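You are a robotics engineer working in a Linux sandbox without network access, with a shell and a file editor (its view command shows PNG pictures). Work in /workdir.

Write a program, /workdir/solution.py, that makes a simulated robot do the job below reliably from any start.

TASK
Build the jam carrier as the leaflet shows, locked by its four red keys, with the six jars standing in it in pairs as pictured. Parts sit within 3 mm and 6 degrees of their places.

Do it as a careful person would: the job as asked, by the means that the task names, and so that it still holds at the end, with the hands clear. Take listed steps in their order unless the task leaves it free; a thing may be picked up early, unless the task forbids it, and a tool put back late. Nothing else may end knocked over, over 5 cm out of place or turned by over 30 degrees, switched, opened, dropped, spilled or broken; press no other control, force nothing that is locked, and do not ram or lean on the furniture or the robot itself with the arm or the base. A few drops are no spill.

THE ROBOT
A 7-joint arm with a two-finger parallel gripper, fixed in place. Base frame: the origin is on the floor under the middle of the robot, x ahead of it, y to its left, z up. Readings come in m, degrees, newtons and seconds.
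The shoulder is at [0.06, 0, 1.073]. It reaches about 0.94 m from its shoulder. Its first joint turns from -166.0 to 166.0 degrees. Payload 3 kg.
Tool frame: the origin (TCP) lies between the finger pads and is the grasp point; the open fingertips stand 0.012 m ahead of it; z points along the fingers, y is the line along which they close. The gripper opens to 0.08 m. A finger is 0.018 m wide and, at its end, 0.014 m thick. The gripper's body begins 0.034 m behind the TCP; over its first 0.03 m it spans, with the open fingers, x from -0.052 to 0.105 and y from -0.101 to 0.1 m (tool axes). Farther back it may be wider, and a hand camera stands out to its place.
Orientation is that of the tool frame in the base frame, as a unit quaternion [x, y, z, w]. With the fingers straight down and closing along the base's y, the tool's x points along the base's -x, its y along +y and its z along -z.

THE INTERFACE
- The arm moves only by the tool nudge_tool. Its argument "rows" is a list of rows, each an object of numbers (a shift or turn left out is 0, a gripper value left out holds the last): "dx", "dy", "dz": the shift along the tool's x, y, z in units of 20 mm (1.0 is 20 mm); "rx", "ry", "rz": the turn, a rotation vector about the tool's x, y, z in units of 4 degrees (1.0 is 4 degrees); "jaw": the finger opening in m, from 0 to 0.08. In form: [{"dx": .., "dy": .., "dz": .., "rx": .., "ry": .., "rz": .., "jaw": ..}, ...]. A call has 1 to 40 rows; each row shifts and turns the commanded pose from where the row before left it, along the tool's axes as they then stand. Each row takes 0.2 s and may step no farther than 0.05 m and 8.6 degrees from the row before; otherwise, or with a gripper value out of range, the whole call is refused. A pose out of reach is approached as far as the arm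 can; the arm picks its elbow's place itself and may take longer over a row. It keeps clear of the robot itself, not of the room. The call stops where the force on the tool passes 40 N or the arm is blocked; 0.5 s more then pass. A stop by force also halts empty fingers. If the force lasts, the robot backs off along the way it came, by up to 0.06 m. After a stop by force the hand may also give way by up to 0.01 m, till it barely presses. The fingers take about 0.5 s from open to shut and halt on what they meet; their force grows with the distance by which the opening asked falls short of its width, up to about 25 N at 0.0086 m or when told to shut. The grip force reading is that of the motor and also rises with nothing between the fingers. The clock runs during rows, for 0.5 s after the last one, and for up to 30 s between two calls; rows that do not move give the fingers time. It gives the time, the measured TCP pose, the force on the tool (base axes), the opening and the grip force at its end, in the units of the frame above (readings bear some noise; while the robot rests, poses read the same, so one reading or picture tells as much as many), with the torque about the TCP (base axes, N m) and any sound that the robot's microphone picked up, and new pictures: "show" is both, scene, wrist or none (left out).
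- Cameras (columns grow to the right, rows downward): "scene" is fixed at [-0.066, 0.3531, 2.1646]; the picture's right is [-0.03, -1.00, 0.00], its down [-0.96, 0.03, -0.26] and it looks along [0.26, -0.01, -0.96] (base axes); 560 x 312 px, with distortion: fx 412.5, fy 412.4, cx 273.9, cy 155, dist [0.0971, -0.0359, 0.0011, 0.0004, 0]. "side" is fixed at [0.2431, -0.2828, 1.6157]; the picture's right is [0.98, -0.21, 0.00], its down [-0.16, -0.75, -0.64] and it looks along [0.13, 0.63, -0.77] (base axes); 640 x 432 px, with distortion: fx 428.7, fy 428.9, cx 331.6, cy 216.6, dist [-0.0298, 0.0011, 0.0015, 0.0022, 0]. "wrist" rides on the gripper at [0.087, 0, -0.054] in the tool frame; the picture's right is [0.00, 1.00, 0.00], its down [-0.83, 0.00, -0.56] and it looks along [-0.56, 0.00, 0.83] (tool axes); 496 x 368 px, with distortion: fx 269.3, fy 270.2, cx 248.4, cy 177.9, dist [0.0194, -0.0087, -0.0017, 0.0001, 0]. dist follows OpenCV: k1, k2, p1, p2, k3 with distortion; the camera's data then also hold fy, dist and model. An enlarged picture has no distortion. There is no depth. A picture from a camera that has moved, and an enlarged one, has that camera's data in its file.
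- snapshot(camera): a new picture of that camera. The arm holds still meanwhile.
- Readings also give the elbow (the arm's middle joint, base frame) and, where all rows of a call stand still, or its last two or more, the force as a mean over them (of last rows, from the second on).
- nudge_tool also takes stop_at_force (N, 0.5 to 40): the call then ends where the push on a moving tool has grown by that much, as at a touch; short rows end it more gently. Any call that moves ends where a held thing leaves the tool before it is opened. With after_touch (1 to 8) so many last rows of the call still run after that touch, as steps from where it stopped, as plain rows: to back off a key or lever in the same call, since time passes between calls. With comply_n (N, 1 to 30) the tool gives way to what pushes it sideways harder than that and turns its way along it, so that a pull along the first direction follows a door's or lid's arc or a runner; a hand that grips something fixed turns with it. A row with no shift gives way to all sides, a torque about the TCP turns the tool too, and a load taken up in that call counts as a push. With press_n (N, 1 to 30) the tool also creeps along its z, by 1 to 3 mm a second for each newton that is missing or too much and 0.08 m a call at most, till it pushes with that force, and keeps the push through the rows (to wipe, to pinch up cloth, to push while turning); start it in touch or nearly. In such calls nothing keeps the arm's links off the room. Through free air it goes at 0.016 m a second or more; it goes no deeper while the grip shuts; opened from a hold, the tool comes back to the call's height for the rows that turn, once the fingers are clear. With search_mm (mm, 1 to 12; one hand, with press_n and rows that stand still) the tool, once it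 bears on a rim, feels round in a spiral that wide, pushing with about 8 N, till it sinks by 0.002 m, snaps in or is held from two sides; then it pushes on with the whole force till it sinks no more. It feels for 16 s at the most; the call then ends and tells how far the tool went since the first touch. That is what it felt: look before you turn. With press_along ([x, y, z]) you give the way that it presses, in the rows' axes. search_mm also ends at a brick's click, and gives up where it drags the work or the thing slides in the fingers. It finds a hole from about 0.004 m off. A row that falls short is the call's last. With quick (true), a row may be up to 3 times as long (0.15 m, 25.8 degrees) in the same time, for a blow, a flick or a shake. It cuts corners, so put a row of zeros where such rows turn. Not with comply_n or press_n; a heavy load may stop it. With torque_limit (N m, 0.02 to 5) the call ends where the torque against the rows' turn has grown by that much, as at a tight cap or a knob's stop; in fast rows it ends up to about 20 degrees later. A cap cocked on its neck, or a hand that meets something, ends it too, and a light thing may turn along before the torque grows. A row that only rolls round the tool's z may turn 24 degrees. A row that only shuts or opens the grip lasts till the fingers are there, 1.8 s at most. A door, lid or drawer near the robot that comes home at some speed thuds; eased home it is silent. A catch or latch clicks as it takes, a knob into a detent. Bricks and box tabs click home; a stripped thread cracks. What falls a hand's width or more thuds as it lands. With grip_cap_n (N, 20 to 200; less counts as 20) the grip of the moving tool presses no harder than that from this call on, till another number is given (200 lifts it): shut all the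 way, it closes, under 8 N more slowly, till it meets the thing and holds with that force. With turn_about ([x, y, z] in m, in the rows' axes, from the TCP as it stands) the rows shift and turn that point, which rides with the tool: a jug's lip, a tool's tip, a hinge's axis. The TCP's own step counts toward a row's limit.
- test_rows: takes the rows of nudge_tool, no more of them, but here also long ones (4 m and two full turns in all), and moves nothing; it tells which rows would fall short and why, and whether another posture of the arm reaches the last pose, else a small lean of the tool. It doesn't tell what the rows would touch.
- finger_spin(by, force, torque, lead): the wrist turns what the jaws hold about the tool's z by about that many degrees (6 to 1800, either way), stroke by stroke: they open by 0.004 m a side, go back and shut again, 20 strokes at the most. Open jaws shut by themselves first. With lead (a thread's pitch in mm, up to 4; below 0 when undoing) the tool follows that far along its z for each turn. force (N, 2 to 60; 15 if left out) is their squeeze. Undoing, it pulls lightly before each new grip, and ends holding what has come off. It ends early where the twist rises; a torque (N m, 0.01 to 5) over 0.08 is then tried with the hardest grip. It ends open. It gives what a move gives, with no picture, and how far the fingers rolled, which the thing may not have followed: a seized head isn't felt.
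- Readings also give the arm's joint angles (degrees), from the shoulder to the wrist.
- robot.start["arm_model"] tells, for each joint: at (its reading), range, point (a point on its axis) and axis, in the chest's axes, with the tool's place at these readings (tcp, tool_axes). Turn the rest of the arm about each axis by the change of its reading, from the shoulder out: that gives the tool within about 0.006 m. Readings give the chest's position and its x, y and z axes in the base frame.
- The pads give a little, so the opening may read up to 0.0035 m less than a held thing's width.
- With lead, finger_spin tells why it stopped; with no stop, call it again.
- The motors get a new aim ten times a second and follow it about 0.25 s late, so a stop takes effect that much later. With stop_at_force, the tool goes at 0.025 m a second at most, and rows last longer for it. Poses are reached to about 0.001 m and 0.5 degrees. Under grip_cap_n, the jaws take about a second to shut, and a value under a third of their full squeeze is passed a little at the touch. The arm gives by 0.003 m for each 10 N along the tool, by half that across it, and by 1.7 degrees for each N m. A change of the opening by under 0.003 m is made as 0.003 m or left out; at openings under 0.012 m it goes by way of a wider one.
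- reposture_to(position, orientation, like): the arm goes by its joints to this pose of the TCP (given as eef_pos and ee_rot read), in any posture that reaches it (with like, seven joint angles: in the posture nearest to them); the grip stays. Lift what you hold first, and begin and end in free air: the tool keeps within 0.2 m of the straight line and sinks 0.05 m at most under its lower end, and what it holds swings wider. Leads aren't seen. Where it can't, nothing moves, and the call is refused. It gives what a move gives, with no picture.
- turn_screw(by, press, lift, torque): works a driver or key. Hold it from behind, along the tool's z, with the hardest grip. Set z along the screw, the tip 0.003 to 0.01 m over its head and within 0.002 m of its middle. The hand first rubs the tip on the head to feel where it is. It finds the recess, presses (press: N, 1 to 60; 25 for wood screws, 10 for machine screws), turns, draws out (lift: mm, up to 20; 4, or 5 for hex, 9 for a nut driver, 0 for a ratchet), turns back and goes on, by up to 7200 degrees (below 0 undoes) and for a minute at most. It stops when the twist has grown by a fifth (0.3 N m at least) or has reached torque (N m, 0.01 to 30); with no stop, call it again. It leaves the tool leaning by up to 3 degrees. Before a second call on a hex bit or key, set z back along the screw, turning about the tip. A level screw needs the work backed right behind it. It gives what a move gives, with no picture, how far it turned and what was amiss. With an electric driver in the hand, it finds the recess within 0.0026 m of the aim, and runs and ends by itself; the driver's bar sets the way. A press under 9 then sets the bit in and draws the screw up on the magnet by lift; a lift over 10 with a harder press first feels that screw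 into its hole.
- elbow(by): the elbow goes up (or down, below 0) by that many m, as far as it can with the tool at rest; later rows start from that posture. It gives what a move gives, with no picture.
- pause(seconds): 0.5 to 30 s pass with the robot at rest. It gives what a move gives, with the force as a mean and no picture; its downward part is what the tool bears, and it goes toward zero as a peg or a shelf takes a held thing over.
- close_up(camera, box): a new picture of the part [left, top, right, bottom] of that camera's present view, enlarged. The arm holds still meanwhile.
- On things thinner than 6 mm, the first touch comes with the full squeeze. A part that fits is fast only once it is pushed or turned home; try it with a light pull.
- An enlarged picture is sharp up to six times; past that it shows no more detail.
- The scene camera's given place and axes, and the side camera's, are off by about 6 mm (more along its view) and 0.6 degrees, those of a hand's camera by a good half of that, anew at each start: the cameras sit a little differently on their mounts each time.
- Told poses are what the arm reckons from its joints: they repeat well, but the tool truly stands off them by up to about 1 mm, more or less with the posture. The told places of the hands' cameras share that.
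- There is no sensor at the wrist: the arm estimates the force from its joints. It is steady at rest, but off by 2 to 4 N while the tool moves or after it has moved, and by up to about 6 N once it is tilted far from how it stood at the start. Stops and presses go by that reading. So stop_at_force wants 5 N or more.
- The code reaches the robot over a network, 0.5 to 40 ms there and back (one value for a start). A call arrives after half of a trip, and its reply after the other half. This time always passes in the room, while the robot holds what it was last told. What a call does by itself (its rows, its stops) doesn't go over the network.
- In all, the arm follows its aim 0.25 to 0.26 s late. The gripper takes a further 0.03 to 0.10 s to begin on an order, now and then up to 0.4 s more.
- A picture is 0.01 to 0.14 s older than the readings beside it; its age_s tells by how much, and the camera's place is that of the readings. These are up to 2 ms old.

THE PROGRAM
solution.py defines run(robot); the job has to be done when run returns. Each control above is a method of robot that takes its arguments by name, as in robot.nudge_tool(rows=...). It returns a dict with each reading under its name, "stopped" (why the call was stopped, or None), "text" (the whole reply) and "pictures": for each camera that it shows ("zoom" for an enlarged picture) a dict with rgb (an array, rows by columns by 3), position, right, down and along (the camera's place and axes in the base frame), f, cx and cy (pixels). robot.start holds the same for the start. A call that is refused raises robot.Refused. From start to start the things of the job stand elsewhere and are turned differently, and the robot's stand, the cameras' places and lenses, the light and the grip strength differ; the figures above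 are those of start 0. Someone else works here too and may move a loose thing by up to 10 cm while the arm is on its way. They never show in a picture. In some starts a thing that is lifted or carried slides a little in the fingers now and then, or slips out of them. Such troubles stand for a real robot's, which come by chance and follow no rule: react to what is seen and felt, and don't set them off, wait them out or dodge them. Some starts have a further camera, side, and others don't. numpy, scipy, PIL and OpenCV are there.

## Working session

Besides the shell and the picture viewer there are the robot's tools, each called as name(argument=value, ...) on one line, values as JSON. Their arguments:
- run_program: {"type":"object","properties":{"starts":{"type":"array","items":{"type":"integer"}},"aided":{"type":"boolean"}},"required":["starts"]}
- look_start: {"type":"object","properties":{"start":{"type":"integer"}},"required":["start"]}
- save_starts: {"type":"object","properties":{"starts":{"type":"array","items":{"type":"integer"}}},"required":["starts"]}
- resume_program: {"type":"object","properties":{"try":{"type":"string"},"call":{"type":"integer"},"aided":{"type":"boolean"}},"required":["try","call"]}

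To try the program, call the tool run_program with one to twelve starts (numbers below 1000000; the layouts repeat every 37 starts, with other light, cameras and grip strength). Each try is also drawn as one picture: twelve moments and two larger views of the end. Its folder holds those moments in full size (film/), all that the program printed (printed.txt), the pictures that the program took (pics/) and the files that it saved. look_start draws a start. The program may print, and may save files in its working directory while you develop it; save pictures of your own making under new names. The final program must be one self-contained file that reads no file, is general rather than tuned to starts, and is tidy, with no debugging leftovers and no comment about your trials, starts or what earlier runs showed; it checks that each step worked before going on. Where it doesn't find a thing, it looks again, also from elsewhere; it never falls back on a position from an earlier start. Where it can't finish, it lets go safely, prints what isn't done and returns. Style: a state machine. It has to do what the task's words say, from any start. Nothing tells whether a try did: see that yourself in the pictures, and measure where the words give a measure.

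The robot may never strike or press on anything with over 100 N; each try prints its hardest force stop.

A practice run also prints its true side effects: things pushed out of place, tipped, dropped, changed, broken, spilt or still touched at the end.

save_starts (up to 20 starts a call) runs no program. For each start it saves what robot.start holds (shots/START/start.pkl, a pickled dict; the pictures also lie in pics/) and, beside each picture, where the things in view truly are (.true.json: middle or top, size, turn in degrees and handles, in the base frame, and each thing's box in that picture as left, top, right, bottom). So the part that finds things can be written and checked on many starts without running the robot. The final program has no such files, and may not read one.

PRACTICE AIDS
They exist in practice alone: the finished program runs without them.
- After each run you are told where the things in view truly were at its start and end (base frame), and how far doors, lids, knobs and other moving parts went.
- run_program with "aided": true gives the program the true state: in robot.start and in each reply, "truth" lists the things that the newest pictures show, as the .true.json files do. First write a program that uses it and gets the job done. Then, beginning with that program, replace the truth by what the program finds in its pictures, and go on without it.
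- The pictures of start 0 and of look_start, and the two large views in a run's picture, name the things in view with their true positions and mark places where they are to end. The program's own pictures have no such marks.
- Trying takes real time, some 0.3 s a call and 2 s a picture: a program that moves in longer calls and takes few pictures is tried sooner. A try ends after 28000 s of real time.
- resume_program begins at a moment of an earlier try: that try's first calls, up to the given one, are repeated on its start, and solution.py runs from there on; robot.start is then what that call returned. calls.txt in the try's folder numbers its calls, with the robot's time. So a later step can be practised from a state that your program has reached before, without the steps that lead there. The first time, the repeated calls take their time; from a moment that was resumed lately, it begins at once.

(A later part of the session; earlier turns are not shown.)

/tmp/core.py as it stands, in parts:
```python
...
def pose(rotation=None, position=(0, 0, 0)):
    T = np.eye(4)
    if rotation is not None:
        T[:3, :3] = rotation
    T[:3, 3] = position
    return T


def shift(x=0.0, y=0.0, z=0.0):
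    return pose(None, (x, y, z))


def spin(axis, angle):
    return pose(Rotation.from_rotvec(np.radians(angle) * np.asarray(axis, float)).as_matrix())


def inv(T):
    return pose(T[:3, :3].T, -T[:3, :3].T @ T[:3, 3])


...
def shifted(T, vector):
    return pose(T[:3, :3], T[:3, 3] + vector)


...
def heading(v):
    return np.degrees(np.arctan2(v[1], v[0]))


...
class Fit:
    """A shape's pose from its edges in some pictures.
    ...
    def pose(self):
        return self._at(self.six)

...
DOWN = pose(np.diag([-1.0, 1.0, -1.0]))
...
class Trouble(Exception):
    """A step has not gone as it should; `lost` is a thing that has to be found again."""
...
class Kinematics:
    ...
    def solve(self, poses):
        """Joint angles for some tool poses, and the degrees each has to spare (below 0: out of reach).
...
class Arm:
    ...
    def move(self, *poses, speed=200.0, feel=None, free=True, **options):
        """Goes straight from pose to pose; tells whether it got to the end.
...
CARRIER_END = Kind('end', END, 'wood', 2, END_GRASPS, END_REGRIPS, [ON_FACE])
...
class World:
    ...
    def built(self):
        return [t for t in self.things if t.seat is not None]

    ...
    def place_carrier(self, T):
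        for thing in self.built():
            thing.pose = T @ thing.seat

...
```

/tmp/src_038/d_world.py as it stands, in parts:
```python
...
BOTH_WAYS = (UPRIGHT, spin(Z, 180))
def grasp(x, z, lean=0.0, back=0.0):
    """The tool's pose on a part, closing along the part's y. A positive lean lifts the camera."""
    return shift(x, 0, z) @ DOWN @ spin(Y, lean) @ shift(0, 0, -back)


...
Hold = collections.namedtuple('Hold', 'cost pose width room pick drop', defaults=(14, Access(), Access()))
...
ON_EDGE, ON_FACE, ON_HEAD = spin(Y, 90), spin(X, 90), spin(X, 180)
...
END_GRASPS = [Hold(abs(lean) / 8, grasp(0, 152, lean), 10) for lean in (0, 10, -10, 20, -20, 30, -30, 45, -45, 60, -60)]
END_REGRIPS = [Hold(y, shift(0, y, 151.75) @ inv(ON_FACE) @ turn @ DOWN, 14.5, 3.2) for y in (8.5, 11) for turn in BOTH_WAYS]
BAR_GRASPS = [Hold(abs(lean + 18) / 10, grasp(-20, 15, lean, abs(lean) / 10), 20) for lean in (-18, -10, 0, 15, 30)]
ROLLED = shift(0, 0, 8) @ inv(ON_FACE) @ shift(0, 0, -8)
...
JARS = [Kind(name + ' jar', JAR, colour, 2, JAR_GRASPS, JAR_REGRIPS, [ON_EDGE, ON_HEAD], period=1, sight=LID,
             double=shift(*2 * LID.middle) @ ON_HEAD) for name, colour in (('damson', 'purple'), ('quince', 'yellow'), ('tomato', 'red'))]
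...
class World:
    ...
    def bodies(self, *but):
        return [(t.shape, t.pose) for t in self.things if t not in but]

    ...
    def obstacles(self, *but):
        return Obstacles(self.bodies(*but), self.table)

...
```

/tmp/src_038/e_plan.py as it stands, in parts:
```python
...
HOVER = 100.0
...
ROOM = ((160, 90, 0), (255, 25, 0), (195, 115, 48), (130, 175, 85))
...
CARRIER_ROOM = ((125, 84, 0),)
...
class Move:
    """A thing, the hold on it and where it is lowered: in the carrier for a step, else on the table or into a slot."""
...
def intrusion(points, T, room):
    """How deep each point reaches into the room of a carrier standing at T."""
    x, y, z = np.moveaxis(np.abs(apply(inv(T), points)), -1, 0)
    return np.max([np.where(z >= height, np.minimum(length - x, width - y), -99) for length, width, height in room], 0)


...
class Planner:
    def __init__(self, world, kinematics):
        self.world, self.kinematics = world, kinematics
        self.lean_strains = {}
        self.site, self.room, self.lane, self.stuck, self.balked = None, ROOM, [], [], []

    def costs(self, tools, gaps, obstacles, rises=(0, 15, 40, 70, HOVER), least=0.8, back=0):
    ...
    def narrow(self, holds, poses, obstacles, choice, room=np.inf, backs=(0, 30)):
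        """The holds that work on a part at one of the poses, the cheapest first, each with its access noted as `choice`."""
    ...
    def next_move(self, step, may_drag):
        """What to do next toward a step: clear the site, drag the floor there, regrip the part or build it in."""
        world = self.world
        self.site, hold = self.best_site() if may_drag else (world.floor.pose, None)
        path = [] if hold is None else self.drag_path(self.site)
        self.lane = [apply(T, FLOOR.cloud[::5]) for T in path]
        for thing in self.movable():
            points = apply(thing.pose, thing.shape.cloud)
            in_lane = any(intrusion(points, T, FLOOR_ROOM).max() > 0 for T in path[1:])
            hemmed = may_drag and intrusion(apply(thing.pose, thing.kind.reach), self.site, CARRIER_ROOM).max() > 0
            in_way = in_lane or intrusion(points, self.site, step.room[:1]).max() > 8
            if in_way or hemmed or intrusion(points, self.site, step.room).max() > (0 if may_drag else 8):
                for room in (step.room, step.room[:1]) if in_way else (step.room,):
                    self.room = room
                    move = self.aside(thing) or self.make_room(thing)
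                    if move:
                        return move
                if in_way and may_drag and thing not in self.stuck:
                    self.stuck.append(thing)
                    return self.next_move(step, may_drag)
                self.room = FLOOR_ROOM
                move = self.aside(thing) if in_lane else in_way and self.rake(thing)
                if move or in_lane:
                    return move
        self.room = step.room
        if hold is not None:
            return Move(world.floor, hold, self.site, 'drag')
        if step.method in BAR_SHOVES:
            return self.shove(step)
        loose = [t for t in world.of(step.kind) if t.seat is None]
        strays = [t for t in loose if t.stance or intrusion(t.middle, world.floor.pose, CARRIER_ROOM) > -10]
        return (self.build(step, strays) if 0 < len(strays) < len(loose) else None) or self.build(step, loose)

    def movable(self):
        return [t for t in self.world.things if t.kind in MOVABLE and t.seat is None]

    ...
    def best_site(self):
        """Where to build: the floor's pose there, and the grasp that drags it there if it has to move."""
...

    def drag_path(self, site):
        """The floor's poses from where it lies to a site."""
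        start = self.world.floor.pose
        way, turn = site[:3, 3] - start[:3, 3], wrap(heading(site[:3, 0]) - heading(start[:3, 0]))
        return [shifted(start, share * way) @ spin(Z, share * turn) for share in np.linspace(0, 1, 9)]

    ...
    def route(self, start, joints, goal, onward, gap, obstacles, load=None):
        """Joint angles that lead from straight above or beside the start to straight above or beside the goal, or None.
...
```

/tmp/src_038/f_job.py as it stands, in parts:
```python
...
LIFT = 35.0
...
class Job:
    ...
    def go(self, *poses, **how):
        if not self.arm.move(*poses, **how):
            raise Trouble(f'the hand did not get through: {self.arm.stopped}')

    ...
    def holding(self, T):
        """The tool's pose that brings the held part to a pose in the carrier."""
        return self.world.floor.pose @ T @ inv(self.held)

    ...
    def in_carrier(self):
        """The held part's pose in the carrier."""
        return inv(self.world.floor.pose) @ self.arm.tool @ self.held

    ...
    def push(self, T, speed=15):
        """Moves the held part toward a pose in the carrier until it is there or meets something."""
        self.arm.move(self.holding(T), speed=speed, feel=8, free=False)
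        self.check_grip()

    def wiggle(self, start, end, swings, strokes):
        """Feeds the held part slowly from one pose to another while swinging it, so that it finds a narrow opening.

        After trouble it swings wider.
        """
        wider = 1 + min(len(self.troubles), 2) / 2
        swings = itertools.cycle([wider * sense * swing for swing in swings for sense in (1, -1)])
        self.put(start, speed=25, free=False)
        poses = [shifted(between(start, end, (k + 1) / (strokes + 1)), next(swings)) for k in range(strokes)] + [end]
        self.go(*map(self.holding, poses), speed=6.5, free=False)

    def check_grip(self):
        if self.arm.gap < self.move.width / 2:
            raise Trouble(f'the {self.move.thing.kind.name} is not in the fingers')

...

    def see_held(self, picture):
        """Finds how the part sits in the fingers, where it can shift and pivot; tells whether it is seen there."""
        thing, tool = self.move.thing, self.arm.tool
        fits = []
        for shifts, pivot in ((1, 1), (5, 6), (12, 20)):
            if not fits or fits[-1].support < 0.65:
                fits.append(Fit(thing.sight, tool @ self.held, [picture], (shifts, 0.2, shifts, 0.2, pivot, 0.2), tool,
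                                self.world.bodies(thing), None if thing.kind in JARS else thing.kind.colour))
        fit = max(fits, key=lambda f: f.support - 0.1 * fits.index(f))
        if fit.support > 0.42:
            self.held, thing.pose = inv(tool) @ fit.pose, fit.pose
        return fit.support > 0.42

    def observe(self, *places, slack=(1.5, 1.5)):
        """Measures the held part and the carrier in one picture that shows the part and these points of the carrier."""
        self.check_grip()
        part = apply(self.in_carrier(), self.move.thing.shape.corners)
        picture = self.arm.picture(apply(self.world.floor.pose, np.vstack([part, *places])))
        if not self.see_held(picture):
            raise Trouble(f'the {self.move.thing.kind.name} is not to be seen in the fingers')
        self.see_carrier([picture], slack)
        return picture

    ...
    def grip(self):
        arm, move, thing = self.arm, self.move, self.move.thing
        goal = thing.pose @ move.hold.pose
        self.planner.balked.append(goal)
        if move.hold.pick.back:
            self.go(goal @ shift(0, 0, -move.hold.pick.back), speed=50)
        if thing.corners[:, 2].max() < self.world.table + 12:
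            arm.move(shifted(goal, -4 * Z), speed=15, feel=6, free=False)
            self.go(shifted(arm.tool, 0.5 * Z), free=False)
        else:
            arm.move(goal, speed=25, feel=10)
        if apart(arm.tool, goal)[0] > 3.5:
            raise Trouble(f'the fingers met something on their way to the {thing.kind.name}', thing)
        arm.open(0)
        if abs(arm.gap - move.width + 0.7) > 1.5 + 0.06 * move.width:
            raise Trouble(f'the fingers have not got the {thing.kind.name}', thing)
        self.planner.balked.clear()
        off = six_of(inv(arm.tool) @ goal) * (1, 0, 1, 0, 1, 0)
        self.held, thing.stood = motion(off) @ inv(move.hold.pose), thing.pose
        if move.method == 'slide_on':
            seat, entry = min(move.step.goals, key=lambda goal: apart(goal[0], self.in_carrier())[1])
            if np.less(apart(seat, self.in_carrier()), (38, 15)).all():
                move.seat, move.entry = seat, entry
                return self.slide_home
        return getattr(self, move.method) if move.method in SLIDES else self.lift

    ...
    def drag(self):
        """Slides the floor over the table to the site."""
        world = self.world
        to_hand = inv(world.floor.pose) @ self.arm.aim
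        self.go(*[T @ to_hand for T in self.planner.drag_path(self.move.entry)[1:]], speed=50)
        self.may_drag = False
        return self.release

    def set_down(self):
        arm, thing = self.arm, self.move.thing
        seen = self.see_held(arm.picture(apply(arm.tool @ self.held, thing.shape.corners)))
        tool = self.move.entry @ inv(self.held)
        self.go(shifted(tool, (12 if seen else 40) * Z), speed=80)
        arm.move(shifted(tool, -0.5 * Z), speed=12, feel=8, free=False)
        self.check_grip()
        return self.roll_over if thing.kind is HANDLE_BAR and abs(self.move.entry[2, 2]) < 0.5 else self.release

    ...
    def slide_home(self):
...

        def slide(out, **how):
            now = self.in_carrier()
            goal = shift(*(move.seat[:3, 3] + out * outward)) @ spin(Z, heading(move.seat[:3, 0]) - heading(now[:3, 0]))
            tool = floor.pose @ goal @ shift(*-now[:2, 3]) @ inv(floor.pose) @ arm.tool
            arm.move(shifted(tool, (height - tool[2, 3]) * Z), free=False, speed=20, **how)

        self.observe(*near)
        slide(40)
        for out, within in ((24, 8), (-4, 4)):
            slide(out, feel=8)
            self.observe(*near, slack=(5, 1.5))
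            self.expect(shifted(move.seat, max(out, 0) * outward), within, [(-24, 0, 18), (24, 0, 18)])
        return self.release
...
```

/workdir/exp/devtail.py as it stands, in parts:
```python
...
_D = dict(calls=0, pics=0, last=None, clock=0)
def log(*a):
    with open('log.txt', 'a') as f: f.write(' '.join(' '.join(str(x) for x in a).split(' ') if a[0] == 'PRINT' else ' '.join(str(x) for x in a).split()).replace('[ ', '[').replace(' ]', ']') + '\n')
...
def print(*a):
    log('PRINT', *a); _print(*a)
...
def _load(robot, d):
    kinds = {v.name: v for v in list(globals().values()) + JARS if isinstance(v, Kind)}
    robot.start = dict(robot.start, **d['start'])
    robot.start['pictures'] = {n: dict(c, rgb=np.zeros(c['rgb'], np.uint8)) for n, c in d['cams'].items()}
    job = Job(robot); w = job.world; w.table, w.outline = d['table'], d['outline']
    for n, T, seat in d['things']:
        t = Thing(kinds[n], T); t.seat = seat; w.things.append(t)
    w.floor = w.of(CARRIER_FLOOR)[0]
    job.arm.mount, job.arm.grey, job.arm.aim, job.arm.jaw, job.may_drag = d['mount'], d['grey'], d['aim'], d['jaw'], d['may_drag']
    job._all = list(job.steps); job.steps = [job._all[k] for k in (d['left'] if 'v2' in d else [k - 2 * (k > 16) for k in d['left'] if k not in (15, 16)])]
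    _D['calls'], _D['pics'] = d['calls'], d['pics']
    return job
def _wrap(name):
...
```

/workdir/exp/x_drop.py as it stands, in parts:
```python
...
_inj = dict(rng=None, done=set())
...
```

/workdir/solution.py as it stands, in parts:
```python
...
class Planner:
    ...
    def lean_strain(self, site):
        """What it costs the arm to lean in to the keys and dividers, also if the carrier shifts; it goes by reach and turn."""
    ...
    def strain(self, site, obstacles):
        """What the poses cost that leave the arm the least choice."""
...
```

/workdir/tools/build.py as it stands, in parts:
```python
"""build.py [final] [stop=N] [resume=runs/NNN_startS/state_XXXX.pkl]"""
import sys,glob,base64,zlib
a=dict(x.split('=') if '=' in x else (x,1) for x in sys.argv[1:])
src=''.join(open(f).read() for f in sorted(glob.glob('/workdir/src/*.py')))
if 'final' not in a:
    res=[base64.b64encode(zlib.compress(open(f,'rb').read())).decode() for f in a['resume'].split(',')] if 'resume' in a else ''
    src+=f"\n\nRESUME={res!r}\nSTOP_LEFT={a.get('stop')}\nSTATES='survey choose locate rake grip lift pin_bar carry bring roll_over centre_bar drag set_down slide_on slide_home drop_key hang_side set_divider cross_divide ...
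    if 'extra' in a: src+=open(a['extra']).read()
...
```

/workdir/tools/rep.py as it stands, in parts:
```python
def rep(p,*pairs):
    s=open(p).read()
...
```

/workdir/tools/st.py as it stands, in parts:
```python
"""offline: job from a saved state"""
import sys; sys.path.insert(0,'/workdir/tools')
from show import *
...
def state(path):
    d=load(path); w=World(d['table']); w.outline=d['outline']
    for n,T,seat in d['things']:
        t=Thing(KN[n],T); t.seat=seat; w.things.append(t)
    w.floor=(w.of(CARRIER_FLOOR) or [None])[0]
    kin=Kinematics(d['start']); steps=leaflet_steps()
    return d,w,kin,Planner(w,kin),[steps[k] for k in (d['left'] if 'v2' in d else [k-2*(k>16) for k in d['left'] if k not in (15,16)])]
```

```bash
cd /workdir && cat > /tmp/e1.py <<'EOF'
import sys; sys.path.insert(0,'/workdir/tools')
from rep import rep
rep('src/d_world.py',
("""END_REGRIPS = [Hold(y, shift(0, y, 151.75) @ inv(ON_FACE) @ turn @ DOWN, 14.5, 3.2) for y in (8.5, 11) for turn in BOTH_WAYS]
""","""END_REGRIPS = [Hold(x / 15 + lean / 30, grasp(sense * x, z, sense * lean), 10) for sense in (1, -1)
               for x, z in ((19, 136), (28, 115), (39, 88)) for lean in (45, 60, 75)] + [
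    Hold(y + 6, shift(0, y, 151.75) @ inv(ON_FACE) @ turn @ DOWN, 14.5, 3.2) for y in (8.5, 11) for turn in BOTH_WAYS]
"""))
rep('src/e_plan.py',
("""        self.site, self.room, self.lane, self.stuck, self.balked = None, ROOM, [], [], []
""","""        self.site = self.chosen = None
        self.room, self.lane, self.stuck, self.balked = ROOM, [], [], []
"""),
("""        self.site, hold = self.best_site() if may_drag else (world.floor.pose, None)
""","""        self.site, hold = self.best_site() if may_drag else (world.floor.pose, None)
        if may_drag:
            self.chosen = self.site
        elif step.method == 'drop_key':
            self.site, hold = self.shunt()
"""),
("""        if hold is not None:
            return Move(world.floor, hold, self.site, 'drag')
""","""        if hold is not None:
            self.chosen = self.site
            return Move(world.floor, hold, self.site, 'drag')
"""),
("""    def drag_path(self, site):
""","""    def shunt(self):
        \"\"\"Like best_site, for a carrier with its ends on: if it is far off its site, it is pushed back along its length by an end.\"\"\"
        floor = self.world.floor.pose
        way = (inv(floor) @ self.chosen)[0, 3]
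        end = shift(np.copysign(95, -way)) @ spin(Z, 90)
        holds = [hold._replace(pose=end @ turn @ hold.pose) for hold in END_GRASPS for turn in BOTH_WAYS if abs(way) > 15]
        for hold in self.narrow(holds, [floor], self.world.obstacles(), 'pick', backs=(0,)):
            if self.kinematics.solve([floor @ shift(way) @ hold.pose])[1] > 2:
                return floor @ shift(way), hold
        return floor, None

    def drag_path(self, site):
"""))
rep('src/f_job.py',
("""    def see_held(self, picture):
        \"\"\"Finds how the part sits in the fingers, where it can shift and pivot; tells whether it is seen there.\"\"\"
        thing, tool = self.move.thing, self.arm.tool
        fits = []
        for shifts, pivot in ((1, 1), (5, 6), (12, 20)):
            if not fits or fits[-1].support < 0.65:
                fits.append(Fit(thing.sight, tool @ self.held, [picture], (shifts, 0.2, shifts, 0.2, pivot, 0.2), tool,
                                self.world.bodies(thing), None if thing.kind in JARS else thing.kind.colour))
""","""    def see_held(self, picture, standing=False):
        \"\"\"Finds how the part sits in the fingers, where it can shift and pivot unless it stands; tells whether it is seen there.\"\"\"
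        thing, tool = self.move.thing, self.arm.tool
        guess, fits = tool @ self.held, []
        for shifts, pivot in ((1, 1), (5, 6), (12, 20)):
            slack = (2 + shifts, 0.2, 0.3, 0.2, 0.03, 0.2) if standing else (shifts, 0.2, shifts, 0.2, pivot, 0.2)
            if not fits or fits[-1].support < 0.65:
                fits.append(Fit(thing.sight, guess, [picture], slack, guess if standing else tool, self.world.bodies(thing),
                                None if thing.kind in JARS else thing.kind.colour))
"""),
("""    def observe(self, *places, slack=(1.5, 1.5)):""","""    def observe(self, *places, slack=(1.5, 1.5), standing=False):"""),
("""        if not self.see_held(picture):
            raise Trouble(f'the {self.move.thing.kind.name} is not to be seen in the fingers')""",
"""        if not self.see_held(picture, standing):
            raise Trouble(f'the {self.move.thing.kind.name} is not to be seen in the fingers')"""),
("""        def slide(out, **how):
            now = self.in_carrier()
            goal = shift(*(move.seat[:3, 3] + out * outward)) @ spin(Z, heading(move.seat[:3, 0]) - heading(now[:3, 0]))
            tool = floor.pose @ goal @ shift(*-now[:2, 3]) @ inv(floor.pose) @ arm.tool
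            arm.move(shifted(tool, (height - tool[2, 3]) * Z), free=False, speed=20, **how)

        self.observe(*near)
        slide(40)
        for out, within in ((24, 8), (-4, 4)):
            slide(out, feel=8)
            self.observe(*near, slack=(5, 1.5))
""","""        def slid(out):
            now = self.in_carrier()
            goal = shift(*(move.seat[:3, 3] + out * outward)) @ spin(Z, heading(move.seat[:3, 0]) - heading(now[:3, 0]))
            T = goal @ shift(*-now[:2, 3]) @ now
            return shifted(T, (height - self.holding(T)[2, 3]) * Z)

        self.observe(*near, standing=True)
        if (self.in_carrier() - move.seat)[:3, 3] @ outward > 30:
            self.wiggle(slid(39), slid(32), [2.2 * Y], 8)
        for out, within in ((26, 7), (-4, 4)):
            self.push(slid(out), speed=20)
            self.observe(*near, slack=(5, 1.5), standing=True)
"""))
rep('exp/devtail.py',("""    _D['calls'], _D['pics'] = d['calls'], d['pics']
""","""    _D['calls'], _D['pics'] = d['calls'], d['pics']; job.planner.chosen = w.floor.pose
"""))
rep('tools/st.py',("""    return d,w,kin,Planner(w,kin),""","""    P=Planner(w,kin); P.chosen=w.floor and w.floor.pose
    return d,w,kin,P,"""))
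EOF
python /tmp/e1.py; ls exp/x_* ; cat exp/x_drop.py; grep -l "carrier end\|set_down end" runs/0[23]*/log.txt | head; OMP_NUM_THREADS=1 python /tmp/zs2.py | grep -i "slide\|^end"
```

```text
exp/x_drift.py
exp/x_drop.py
exp/x_key.py
exp/x_tip.py


# ---- development only: let go of things at random to test the recoveries
DROP = dict(end=0.3, side=0.55, divider=0.3)
_inj = dict(rng=None, done=set())
def _lose(job, poses):
    arm = job.arm; arm.jaw = min(job.move.width + 9, 80)
    arm.move(*poses); arm.open(arm.jaw); arm.open(0)
    log('   INJECT', job.move.thing.kind.name, 'lowest %.0f' % (apply(arm.tool @ job.held, job.move.thing.shape.corners)[:, 2].min() - job.world.table), 'in carrier', apply(job.in_carrier(), job.move.thing.shape.middle), 'gap %.1f' % arm.gap)
    raise Trouble('let go on purpose')
_lift0, _bring0 = Job.lift, Job.bring
def _lift1(self):
    if _inj['rng'] is None: _inj['rng'] = np.random.default_rng(int(abs(self.arm.mount[:3, 3]).sum() * 1000) + SEED)
    rng, m = _inj['rng'], self.move; key = (len(self.steps), m.thing.kind.name); _inj['at'] = None
    p = [v for k, v in DROP.items() if k in m.thing.kind.name]
    if m.step and key not in _inj['done']:
        _inj['done'].add(key)
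        if p and rng.random() < p[0]:
            if rng.random() < 0.25:
                self.go(shifted(self.arm.aim, rng.uniform(5, 25) * Z), speed=60); _lose(self, [shifted(self.arm.aim, 15 * Z)])
            _inj['at'] = rng.uniform(0.1, 0.95)
    return _lift0(self)
def _bring1(self):
    at, _inj['at'] = _inj.get('at'), None
    if at is None: return _bring0(self)
    arm = self.arm
    def follow(sweep, goal):
        del arm.follow
        k = max(int(at * (len(sweep) - 1)), 1); T = arm.kinematics.forward(sweep)[0]
        Arm.follow(arm, sweep[:k + 1], T[k])
        _lose(self, list(T[min(k + 1, len(sweep) - 1):][:3]))
    arm.follow = follow
    return _bring0(self)
Job.lift, Job.bring = _lift1, _bring1
SEED = 2
runs/021_start13/log.txt
runs/021_start19/log.txt
runs/022_start11/log.txt
runs/025_start5/log.txt
runs/027_start9/log.txt
runs/028_start17/log.txt
runs/029_start41/log.txt
runs/033_start54/log.txt
runs/034_start42/log.txt
runs/036_start30/log.txt
end 84 xy [1.8 1.8 2.3] z [-0.8  1.7  1.8  2.4] tilt [0.3 0.3 0.3] sup [64. 66. 66.] | rejected [[3.9, 0.3, 0.1, 0.8], [4.7, 0.0, 1.2, 0.7]]
('slide_home', 6.0) largest (miss,z) [(3.1, 0.8), (3.4, 0.9), (3.5, 1.2), (3.8, 1.0), (4.0, 0.6), (4.3, 1.2), (13.5, 1.0)]
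('slide_home', 3.5) largest (miss,z) [(2.0, 1.1), (2.1, 0.3), (2.1, 0.9), (2.1, 1.0), (2.3, 0.7), (2.8, 0.8), (16.2, 4.6)]
('see_held', 'slide_on') 84 [68.  68.8 82.  88. ]
('see_carrier', 'slide_on') 84 [71.  72.7 75.  82. ]
('see_held', 'slide_home') 259 [45.  71.4 83.  90. ]
('see_carrier', 'slide_home') 257 [59. 65. 70. 84.]
```

```bash
cd /workdir && for f in $(grep -l "set_down end" runs/0[23]*/log.txt); do echo "#### $f"; grep -A14 "== set_down end" $f | cut -c1-170 | grep -v "^== choose\|^== locate"; done | head -120
```

```text
#### runs/021_start13/log.txt
== set_down end call 255 t 443.4 cpu 112 mb 334 q [89. 36. 3. 80. -12. 60. -114.]
fit see_held END [94] six [-0.9 0. -0.8 -0.1 -1.5 0.1] sup 0.84 n 164
move set_down True err [0.5 -0.3 1.] ang 0.42 F [0.5 -1.5 1.4] gap 10.0
== release end call 258 t 447.7 cpu 112 mb 334 q [89. 43. 2. 84. -16. 49. -109.]
== verify end call 262 t 450.9 cpu 112 mb 334 q [90. 35. 2. 81. -14. 58. -112.]
fit sight END [95] six [-1.4 -0.5 -0.3 0.2 0.1 -0.6] sup 0.84 n 137
== give_up end call 262 t 450.9 cpu 112 mb 334 q [90. 35. 2. 81. -14. 58. -112.]
move back_off True err [-0.7 -0.4 -0.5] ang 0.00 F [-0. -1. 1.3] gap 20.0
PRINT Stopped because the hand did not get through: stopped in row 8: the force on the tool passed its limit at 41 N (the readings are from after the stop); the commanded
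#### runs/021_start19/log.txt
== set_down end call 145 t 223.2 cpu 51 mb 286 q [92. 28. 1. 102. -66. 26. 88.]
fit see_held END [51] six [-0.1 0. 0.1 -0. -0.3 0.] sup 0.82 n 153
STOP nudge_tool stopped in row 6: the force on the tool changed by as much as was asked; the commanded pose now lies on the row's line, as far along as the tool got | clo
move set_down False err [-0.2 -0.1 2.8] ang 0.21 F [0.7 -0.8 2.6] gap 10.0
== release end call 148 t 227.6 cpu 51 mb 286 q [95. 38. -3. 98. -78. 21. 103.]
== verify end call 152 t 230.6 cpu 51 mb 286 q [92. 27. 2. 103. -67. 26. 89.]
fit sight END [52] six [-1.1 0.2 0. 0.1 -0.1 -0.5] sup 0.84 n 131
fit sight END [54] six [1.1 0.4 0.6 0.1 -0.2 0.4] sup 0.80 n 176
fit sight END [54, 55] six [-0.1 -0.2 0.1 -0. -0. -0.1] sup 0.79 n 362
== grip end call 158 t 237.2 cpu 53 mb 286 q [77. 46. 22. 76. -18. 61. 41.]
move grip True err [0.1 0.2 0.2] ang 0.22 F [0.5 -0.9 1.6] gap 24.0
closed 10.0 F [0.1 -1.1 1.5]
== lift end call 160 t 239.7 cpu 53 mb 286 q [78. 48. 21. 76. -18. 59. 42.]
#### runs/022_start11/log.txt
== set_down end call 118 t 191.3 cpu 52 mb 307 q [12. 37. 2. 76. -2. 66. -17.]
fit see_held END [45] six [-0.4 -0. 0.2 -0.1 -0.9 0.] sup 0.90 n 163
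move set_down True err [-0.1 -0.4 1.3] ang 0.29 F [0.1 -1.5 1.] gap 9.9
== release end call 121 t 194.8 cpu 53 mb 307 q [12. 44. 2. 80. -2. 56. -16.]
== verify end call 125 t 198.0 cpu 53 mb 307 q [12. 38. 2. 75. -2. 67. -16.]
fit sight END [46] six [-0.7 -1.1 0.8 0. -0.1 0.3] sup 0.93 n 150
fit sight END [48] six [0.5 0.2 0.5 0. 0. -0.1] sup 0.94 n 173
fit sight END [48, 49] six [-0.1 0. -0. 0. -0.1 0.1] sup 0.93 n 362
== grip end call 131 t 201.0 cpu 53 mb 307 q [11. 42. 2. 78. -2. 60. -17.]
move grip True err [0.7 0.3 -0.5] ang 0.21 F [0.2 -0.5 0.8] gap 23.6
closed 9.9 F [-0.6 -0.5 1.1]
== lift end call 133 t 203.6 cpu 53 mb 307 q [11. 44. 2. 79. -2. 57. -17.]
== carry end call 135 t 205.6 cpu 53 mb 307 q [11. 38. 2. 75. -1. 67. -17.]
--
== set_down end call 177 t 301.1 cpu 97 mb 396 q [28. 40. -22. 74. 14. 69. -24.]
fit see_held END [68] six [-0.5 0. 0. -0.2 -1. 0.] sup 0.90 n 179
move set_down True err [0.9 -0.5 1.1] ang 0.31 F [-0.7 0.1 0.8] gap 9.9
== release end call 180 t 304.6 cpu 97 mb 396 q [29. 47. -22. 77. 17. 60. -25.]
== verify end call 184 t 307.9 cpu 97 mb 396 q [28. 41. -22. 72. 14. 70. -24.]
fit sight END [69] six [-0.4 -1.2 0.7 0.1 -0.1 0.6] sup 0.92 n 151
fit sight END [71] six [-0.4 -0.2 0.7 -0.1 -0. -0.4] sup 0.94 n 177
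fit sight END [71, 72] six [0.1 -0.1 -0. -0. -0. 0.1] sup 0.93 n 366
== grip end call 190 t 311.5 cpu 97 mb 396 q [29. 44. -22. 78. 18. 61. -26.]
move grip True err [0.8 -0.3 -0.3] ang 0.16 F [0.7 -0.8 0.6] gap 23.9
closed 9.9 F [0.1 -1. 0.8]
== lift end call 192 t 314.1 cpu 97 mb 396 q [28. 46. -21. 79. 18. 58. -26.]
== carry end call 194 t 317.0 cpu 97 mb 396 q [28. 40. -22. 74. 15. 68. -25.]
--
== set_down end call 219 t 371.4 cpu 121 mb 438 q [12. 38. 1. 74. -1. 68. -17.]
fit see_held END [83] six [0.1 0. 0.2 -0.2 -0.8 0.1] sup 0.90 n 180
move set_down True err [0.2 0.6 1.1] ang 0.16 F [-1. -2.8 2.5] gap 9.9
== release end call 222 t 375.1 cpu 121 mb 438 q [12. 45. 1. 78. -2. 58. -16.]
== verify end call 226 t 378.6 cpu 121 mb 438 q [12. 38. 2. 74. -2. 68. -16.]
fit sight END [84] six [1.1 -0.2 0.4 0.1 -0.1 0.2] sup 0.90 n 150
== give_up end call 226 t 378.6 cpu 121 mb 438 q [12. 38. 2. 74. -2. 68. -16.]
move back_off True err [-0. -0.4 -1.] ang 0.16 F [-0.4 -1.1 -1.1] gap 20.1
PRINT Stopped because the floor is not to be found. Not done: end, end, key, key, side, side, long divider, short divider, short divider, quince jar, quince jar, damson j
#### runs/025_start5/log.txt
== set_down end call 121 t 213.2 cpu 70 mb 391 q [80. 13. -1. 150. -130. 79. -103.]
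fit see_held END [44] six [-0.8 -0.2 2.3 -0.3 0.1 0.3] sup 0.87 n 104
move set_down True err [-0.6 -0.1 0.9] ang 0.22 F [0.2 1.8 3.7] gap 13.7
== release end call 124 t 216.2 cpu 70 mb 391 q [80. 21. 0. 148. -130. 82. -99.]
== verify end call 129 t 221.5 cpu 70 mb 391 q [80. -1. 3. 157. -124. 75. -110.]
fit sight END [45] six [-0.1 -1.6 0.2 -0.2 0.1 0.6] sup 0.80 n 177
fit sight END [47] six [0.3 -0.5 0.3 0.2 -0. -0.1] sup 0.96 n 174
fit sight END [47, 48] six [-0.1 0.1 0.2 0. -0.1 0.1] sup 0.95 n 362
== grip end call 136 t 228.4 cpu 71 mb 391 q [65. 9. -2. 132. 0. 39. -58.]
move grip True err [0.1 -0.4 0.4] ang 0.14 F [-0.5 -0.3 1.9] gap 23.4
closed 10.1 F [1.7 -0.2 2.4]
== lift end call 138 t 231.0 cpu 71 mb 391 q [64. 12. -2. 133. 1. 35. -58.]
move lift True err [-0.2 0.3 0.3] ang 0.22 F [-0.4 0.4 -0.9] gap 10.1 part-seat [206. 116.8 35.9 -0.1 0.2 64.6]
#### runs/027_start9/log.txt
== set_down end call 196 t 334.3 cpu 36 mb 263 q [19. 31. -3. 117. -128. 68. -113.]
fit see_held END [63] six [-0.3 0. 0.3 -0. -0.2 -0.1] sup 0.88 n 127
move set_down True err [-0.3 -0.3 0.9] ang 0.28 F [0.8 -0.4 4.7] gap 14.1
== release end call 199 t 337.2 cpu 37 mb 263 q [18. 37. -1. 115. -129. 71. -110.]
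== verify end call 204 t 342.9 cpu 37 mb 263 q [20. 21. -1. 124. -125. 68. -117.]
fit sight END [64] six [0. -0.3 0.2 -0.2 0.2 -0.2] sup 0.85 n 167
fit sight END [66] six [0.5 0.6 0.8 0.3 -0.3 0.1] sup 0.95 n 175
fit sight END [66, 67] six [0.1 0.2 -0.3 0.1 -0.1 0.1] sup 0.93 n 359
== grip end call 211 t 349.9 cpu 37 mb 263 q [5. 35. 1. 92. 0. 54. -55.]
move grip True err [-0.3 -0.2 0.3] ang 0.31 F [2. -1.9 1.6] gap 24.1
closed 10.1 F [-1.5 2.6 1.7]
== lift end call 213 t 352.5 cpu 37 mb 263 q [5. 37. 1. 92. -0. 51. -55.]
move lift True err [0.4 0. -0.1] ang 0.22 F [-0.1 -0.9 1.1] gap 10.1 part-seat [-466.4 345.6 35. -0.1 -0.4 -13.4]
#### runs/028_start17/log.txt
== set_down end call 129 t 200.3 cpu 51 mb 293 q [69. 10. 0. 155. -140. 79. 80.]
fit see_held END [44] six [-0. 0. 0. -0.1 0.1 -0.] sup 0.83 n 113
move set_down True err [0.1 -0.4 1.5] ang 0.32 F [4. -1.7 2.4] gap 13.9
== release end call 132 t 203.3 cpu 51 mb 293 q [69. 19. 1. 153. -140. 84. 84.]
== verify end call 137 t 208.7 cpu 51 mb 293 q [69. -5. 4. 162. -136. 73. 74.]
fit sight END [45] six [0.5 -1.1 1.2 -0. -0.1 0.1] sup 0.78 n 165
fit sight END [47] six [0. 0.3 0.6 0.2 0.2 -0.3] sup 0.90 n 174
fit sight END [47, 48] six [0.1 -0.1 0.2 0. 0. 0.1] sup 0.89 n 361
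== grip end call 145 t 217.1 cpu 52 mb 293 q [59. 7. -4. 135. 1. 38. -66.]
move grip True err [0.3 0.1 -0.5] ang 0.14 F [-0.2 0.3 0.4] gap 24.0
closed 10.0 F [0. 0.4 0.4]
== lift end call 147 t 219.8 cpu 52 mb 293 q [53. 10. 2. 136. -1. 35. -64.]
move lift True err [-0.2 -0.2 0.] ang 0.11 F [-0.7 1.3 -2.2] gap 10.0 part-seat [-148.8 -176.5 36.9 -0.2 -0.3 -119.2]
#### runs/029_start41/log.txt
== set_down end call 209 t 403.6 cpu 195 mb 321 q [33. 26. 19. 107. -8. 41. -185.]
fit see_held END [73] six [-0.7 -0.3 0.6 0.7 0.5 -0.6] sup 0.41 n 186
fit see_held END [73] six [0.6 -0.3 2.3 1.5 6.4 -0.9] sup 0.62 n 190
fit see_held END [73] six [-0. -0.5 5.9 1. 13.9 -0.7] sup 0.57 n 172
move set_down True err [0.1 -0.7 0.8] ang 0.13 F [1.6 0.8 2.8] gap 10.0
== release end call 212 t 406.7 cpu 195 mb 321 q [36. 32. 17. 102. -12. 47. -182.]
== verify end call 216 t 409.7 cpu 195 mb 321 q [36. 24. 17. 99. -8. 58. -184.]
fit sight END [74] six [-0.4 -1.5 0.5 -0.1 0. -0.1] sup 0.83 n 196
fit sight END [76] six [1.9 -0. -0. 0.3 -0.1 0.2] sup 0.86 n 230
fit sight END [76, 77] six [-0.1 -0. -0.4 -0.1 -0.2 -0.] sup 0.87 n 415
== grip end call 222 t 413.1 cpu 196 mb 321 q [36. 30. 17. 101. -11. 51. -182.]
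move grip True err [-0.5 -0.3 -0.2] ang 0.21 F [1. 0.3 0.7] gap 24.0
closed 10.0 F [-1. 0.7 2.1]
#### runs/033_start54/log.txt
== set_down end call 154 t 255.5 cpu 108 mb 318 q [68. 10. 1. 155. -140. 79. 80.]
```

```bash
cd /workdir && cat > /tmp/e2.py <<'EOF'
import sys; sys.path.insert(0,'/workdir/tools')
from rep import rep
rep('src/e_plan.py',
("""            self.chosen = self.site
            return Move(world.floor, hold, self.site, 'drag')
""","""            return Move(world.floor, hold, self.site, 'drag')
"""),
("""        floor = self.world.floor.pose
        way = (inv(floor) @ self.chosen)[0, 3]
        end = shift(np.copysign(95, -way)) @ spin(Z, 90)
        holds = [hold._replace(pose=end @ turn @ hold.pose) for hold in END_GRASPS for turn in BOTH_WAYS if abs(way) > 15]
        for hold in self.narrow(holds, [floor], self.world.obstacles(), 'pick', backs=(0,)):
            if self.kinematics.solve([floor @ shift(way) @ hold.pose])[1] > 2:
                return floor @ shift(way), hold
        return floor, None
""","""        world, floor = self.world, self.world.floor.pose
        way = (inv(floor) @ self.chosen)[0, 3]
        site, end = floor @ shift(way), shift(np.copysign(95, -way)) @ spin(Z, 90)
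        if abs(way) > 15 and intrusion(world.obstacles(*world.built(), *self.movable()).points, site, CARRIER_ROOM).max() < 0:
            holds = [hold._replace(pose=end @ turn @ hold.pose) for hold in END_GRASPS for turn in BOTH_WAYS]
            for hold in self.narrow(holds, [floor], world.obstacles(), 'pick', backs=(0,)):
                if self.kinematics.solve([site @ hold.pose])[1] > 2:
                    return site, hold
        return floor, None
"""))
rep('src/f_job.py',
("""    def wiggle(self, start, end, swings, strokes):""","""    def touch_down(self, tool):
        \"\"\"Lowers the hand to about a pose, until it or what it holds only just rests on what is below.\"\"\"
        self.arm.move(shifted(tool, -4 * Z), speed=15, feel=6, free=False)
        self.go(shifted(self.arm.tool, 0.5 * Z), free=False)

    def wiggle(self, start, end, swings, strokes):"""),
("""            arm.move(shifted(goal, -4 * Z), speed=15, feel=6, free=False)
            self.go(shifted(arm.tool, 0.5 * Z), free=False)
""","""            self.touch_down(goal)
"""),
("""        arm.move(shifted(tool, -0.5 * Z), speed=12, feel=8, free=False)
        self.check_grip()
""","""        if thing.kind is CARRIER_END:
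            self.touch_down(tool)
        else:
            arm.move(shifted(tool, -0.5 * Z), speed=12, feel=8, free=False)
        self.check_grip()
"""),
('''        """Slides the floor over the table to the site."""''','''        """Slides the floor over the table to the site, with what is built on it."""'''))
EOF
python /tmp/e2.py
cat > /tmp/p32b.py <<'EOF'
import sys; sys.path.insert(0,'/workdir/tools')
from st import *
np.set_printoptions(precision=1,suppress=True,linewidth=220)
for run in ('038_start32','038_start36'):
    d,world,K,P,steps=state('runs/%s/world.pkl'%run); drag=True
    tool=shift(*world.floor.pose[:3,3]*(0.8,0.8,0)+1100*Z)@spin(Z,heading(world.floor.pose[:3,3]))@DOWN; shoved=False
    for n in range(12):
        if len(steps)<14: break
        if run.endswith('36') and len(steps)==15 and not shoved:
            world.place_carrier(shift(449.5,547.3,world.table)@spin(Z,heading(world.floor.pose[:3,0])+2)); shoved=True
        t=time.time(); m=P.next_move(steps[0],drag)
        if m is None: print('FAIL'); break
        th=m.thing; h=m.hold.pose; pick=th.pose@th.kind.turns[m.hold.pick.number]@h; entry=m.entry if m.step is None else world.floor.pose@m.entry; place=entry@h
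        H=[entry@a@h for a in m.step.hovers] if m.step else [shifted(place,45*Z)]; hover=H[K.solve(H)[1].argmax()]
        r1=P.route(tool,K.solve([tool])[0][0],shifted(pick@shift(0,0,-m.hold.pick.back),HOVER*Z),pick,m.width+m.hold.room,world.obstacles())
        a=shifted(pick,LIFT*Z)
        r2=[1] if m.method in('drag','push_bar') else P.route(a,K.solve([a])[0][0],hover,place,m.width,world.obstacles(th),(th.shape,inv(h)))
        print(run,m.method,th.kind.name,'w',m.width,'at',h[:3,3],'lean %.0f'%np.degrees(np.arcsin(h[2,0])),m.hold.pick,m.hold.drop,'from',th.pose[:3,3],'to',entry[:3,3],'%.0f'%heading(entry[:3,0]),r1 is not None,r2 is not None,'spare',K.solve([pick,place])[1],'%.0fs'%(time.time()-t))
        if m.method=='drag': world.place_carrier(m.entry); drag=False
        elif m.step is None: th.pose=m.entry
        else: th.seat=m.seat; th.pose=world.floor.pose@m.seat; steps.pop(0); drag=False
        tool=shifted(entry@h,HOVER*Z)
EOF
OMP_NUM_THREADS=1 python /tmp/p32b.py
```

```text
038_start32 set_down damson jar w 45 at [ 0.  0. 72.] lean 0 Access(number=np.int64(8), back=0) Access(number=np.int64(23), back=0) from [522.8 385.8 740. ] to [250.1 465.1 740.2] -130 True True spare [58.7 37.6] 14s
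038_start32 set_down damson jar w 45 at [ 0.  0. 72.] lean 0 Access(number=np.int64(10), back=0) Access(number=np.int64(7), back=0) from [250.1 465.1 740.2] to [200.1 515.1 740.2] 70 True True spare [21.2 43.9] 8s
038_start32 set_down bar w 20 at [-20.6   0.   16.7] lean -18 Access(number=np.int64(0), back=0) Access(number=np.int64(0), back=0) from [360.  467.6 739.8] to [600.1 215.1 740.2] 150 True True spare [44.1 56.8] 4s
038_start32 drag floor w 48 at [111.   0.  20.] lean 0 Access(number=0, back=0) Access(number=0, back=0) from [503.  596.9 740.2] to [440.1 560.1 740.2] -39 True True spare [24.9 33.8] 2s
038_start32 slide_on end w 10 at [  0.   0. 152.] lean -30 Access(number=np.int64(0), back=0) Access(number=np.int64(0), back=0) from [323.5 822.  748.1] to [329.3 648.9 740.2] 51 True True spare [13.2 43.8] 0s
038_start32 set_down end w 10 at [ 19.   0. 136.] lean 60 Access(number=np.int64(1), back=0) Access(number=np.int64(0), back=0) from [367.9 845.  748. ] to [325.1 440.1 740.2] 120 True True spare [10.8 61.8] 2s
038_start32 slide_on end w 10 at [  0.   0. 152.] lean 0 Access(number=np.int64(0), back=0) Access(number=np.int64(0), back=0) from [325.1 440.1 740.2] to [550.9 471.3 740.2] -129 True True spare [39.3 21.5] 0s
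038_start32 drop_key key w 16 at [-10.   0.  38.] lean -38 Access(number=np.int64(1), back=0) Access(number=np.int64(0), back=0) from [427.5 349.9 740.1] to [355.4 628.  748.2] -39 True True spare [41.  11.5] 1s
038_start32 set_down key w 16 at [-5.  0. 35.] lean 0 Access(number=np.int64(1), back=0) Access(number=np.int64(0), back=0) from [507.7 311.6 740.1] to [400.1 340.1 740.2] 30 True True spare [46.6 33.8] 2s
038_start32 drop_key key w 16 at [-10.   0.  38.] lean -38 Access(number=np.int64(1), back=0) Access(number=np.int64(0), back=0) from [400.1 340.1 740.2] to [524.8 492.2 748.2] 141 True True spare [36.1 47.2] 1s
038_start36 set_down quince jar w 45 at [ 0.  0. 72.] lean 0 Access(number=np.int64(11), back=0) Access(number=np.int64(23), back=0) from [566.8 461.6 739.3] to [250.1 365.1 739.6] -130 True True spare [55.6 20.5] 13s
038_start36 drag floor w 48 at [111.   0.  20.] lean 0 Access(number=0, back=0) Access(number=0, back=0) from [357.5 519.5 739.6] to [420.1 560.1 739.6] 155 True True spare [58.5 53.2] 2s
038_start36 slide_on end w 10 at [  0.   0. 152.] lean 0 Access(number=np.int64(0), back=0) Access(number=np.int64(0), back=0) from [186.4 734.8 747.9] to [548.9 500.4 739.6] -115 True True spare [20.  21.6] 1s
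038_start36 slide_on end w 10 at [  0.   0. 152.] lean 10 Access(number=np.int64(0), back=0) Access(number=np.int64(0), back=0) from [211.  778.3 747.8] to [291.3 619.8 739.6] 65 True True spare [16.9 60.5] 0s
038_start36 drag floor w 10 at [-95.   0. 152.] lean 0 Access(number=np.int64(0), back=0) Access(number=0, back=0) from [449.5 547.3 739.6] to [420.  559.8 739.6] 157 True True spare [20.9 23.5] 0s
038_start36 set_down key w 16 at [11.8  0.  26.9] lean 80 Access(number=np.int64(1), back=0) Access(number=np.int64(1), back=0) from [378.6 175.5 747.2] to [634.6  56.6 747.6] 31 True True spare [15.7 56.3] 2s
038_start36 drop_key key w 16 at [-10.5   0.   38. ] lean -42 Access(number=np.int64(1), back=0) Access(number=np.int64(0), back=0) from [634.6  56.6 747.6] to [519.9 517.6 747.6] 157 True True spare [51.3 33.7] 1s
038_start36 set_down key w 16 at [-6.  0. 35.] lean -20 Access(number=np.int64(1), back=0) Access(number=np.int64(0), back=0) from [472.2 265.  739.5] to [650.1  65.1 739.6] 30 True True spare [17.  40.4] 2s
038_start36 drop_key key w 16 at [-10.   0.  38.] lean -38 Access(number=np.int64(0), back=0) Access(number=np.int64(0), back=0) from [650.1  65.1 739.6] to [320.  602.  747.6] -23 True True spare [41.  22.3] 1s
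```

```bash
cd /workdir && sed -e 's/^DROP = .*/DROP = dict(end=0.35)/' -e 's/^SEED = .*/SEED = 5/' exp/x_drop.py > exp/x_shunt.py && cat >> exp/x_shunt.py <<'EOF'
_shunt0 = Planner.shunt
def _shunt1(self):
    if not _inj.get('shunted'):
        _inj['shunted'] = True
        F = self.world.floor.pose; log('   off site', (inv(F) @ self.chosen)[:3, 3])
        fixed = self.world.obstacles(*self.world.built(), *self.movable())
        self.chosen = min((F @ shift(x) for x in (22, -22)), key=lambda T: self.strain(T, fixed) + self.lean_strain(T))
    return _shunt0(self)
Planner.shunt = _shunt1
EOF
python tools/build.py stop=14 extra=exp/x_shunt.py && python -c "import runpy; runpy.run_path('solution.py')"
```

```text
(no output)
```

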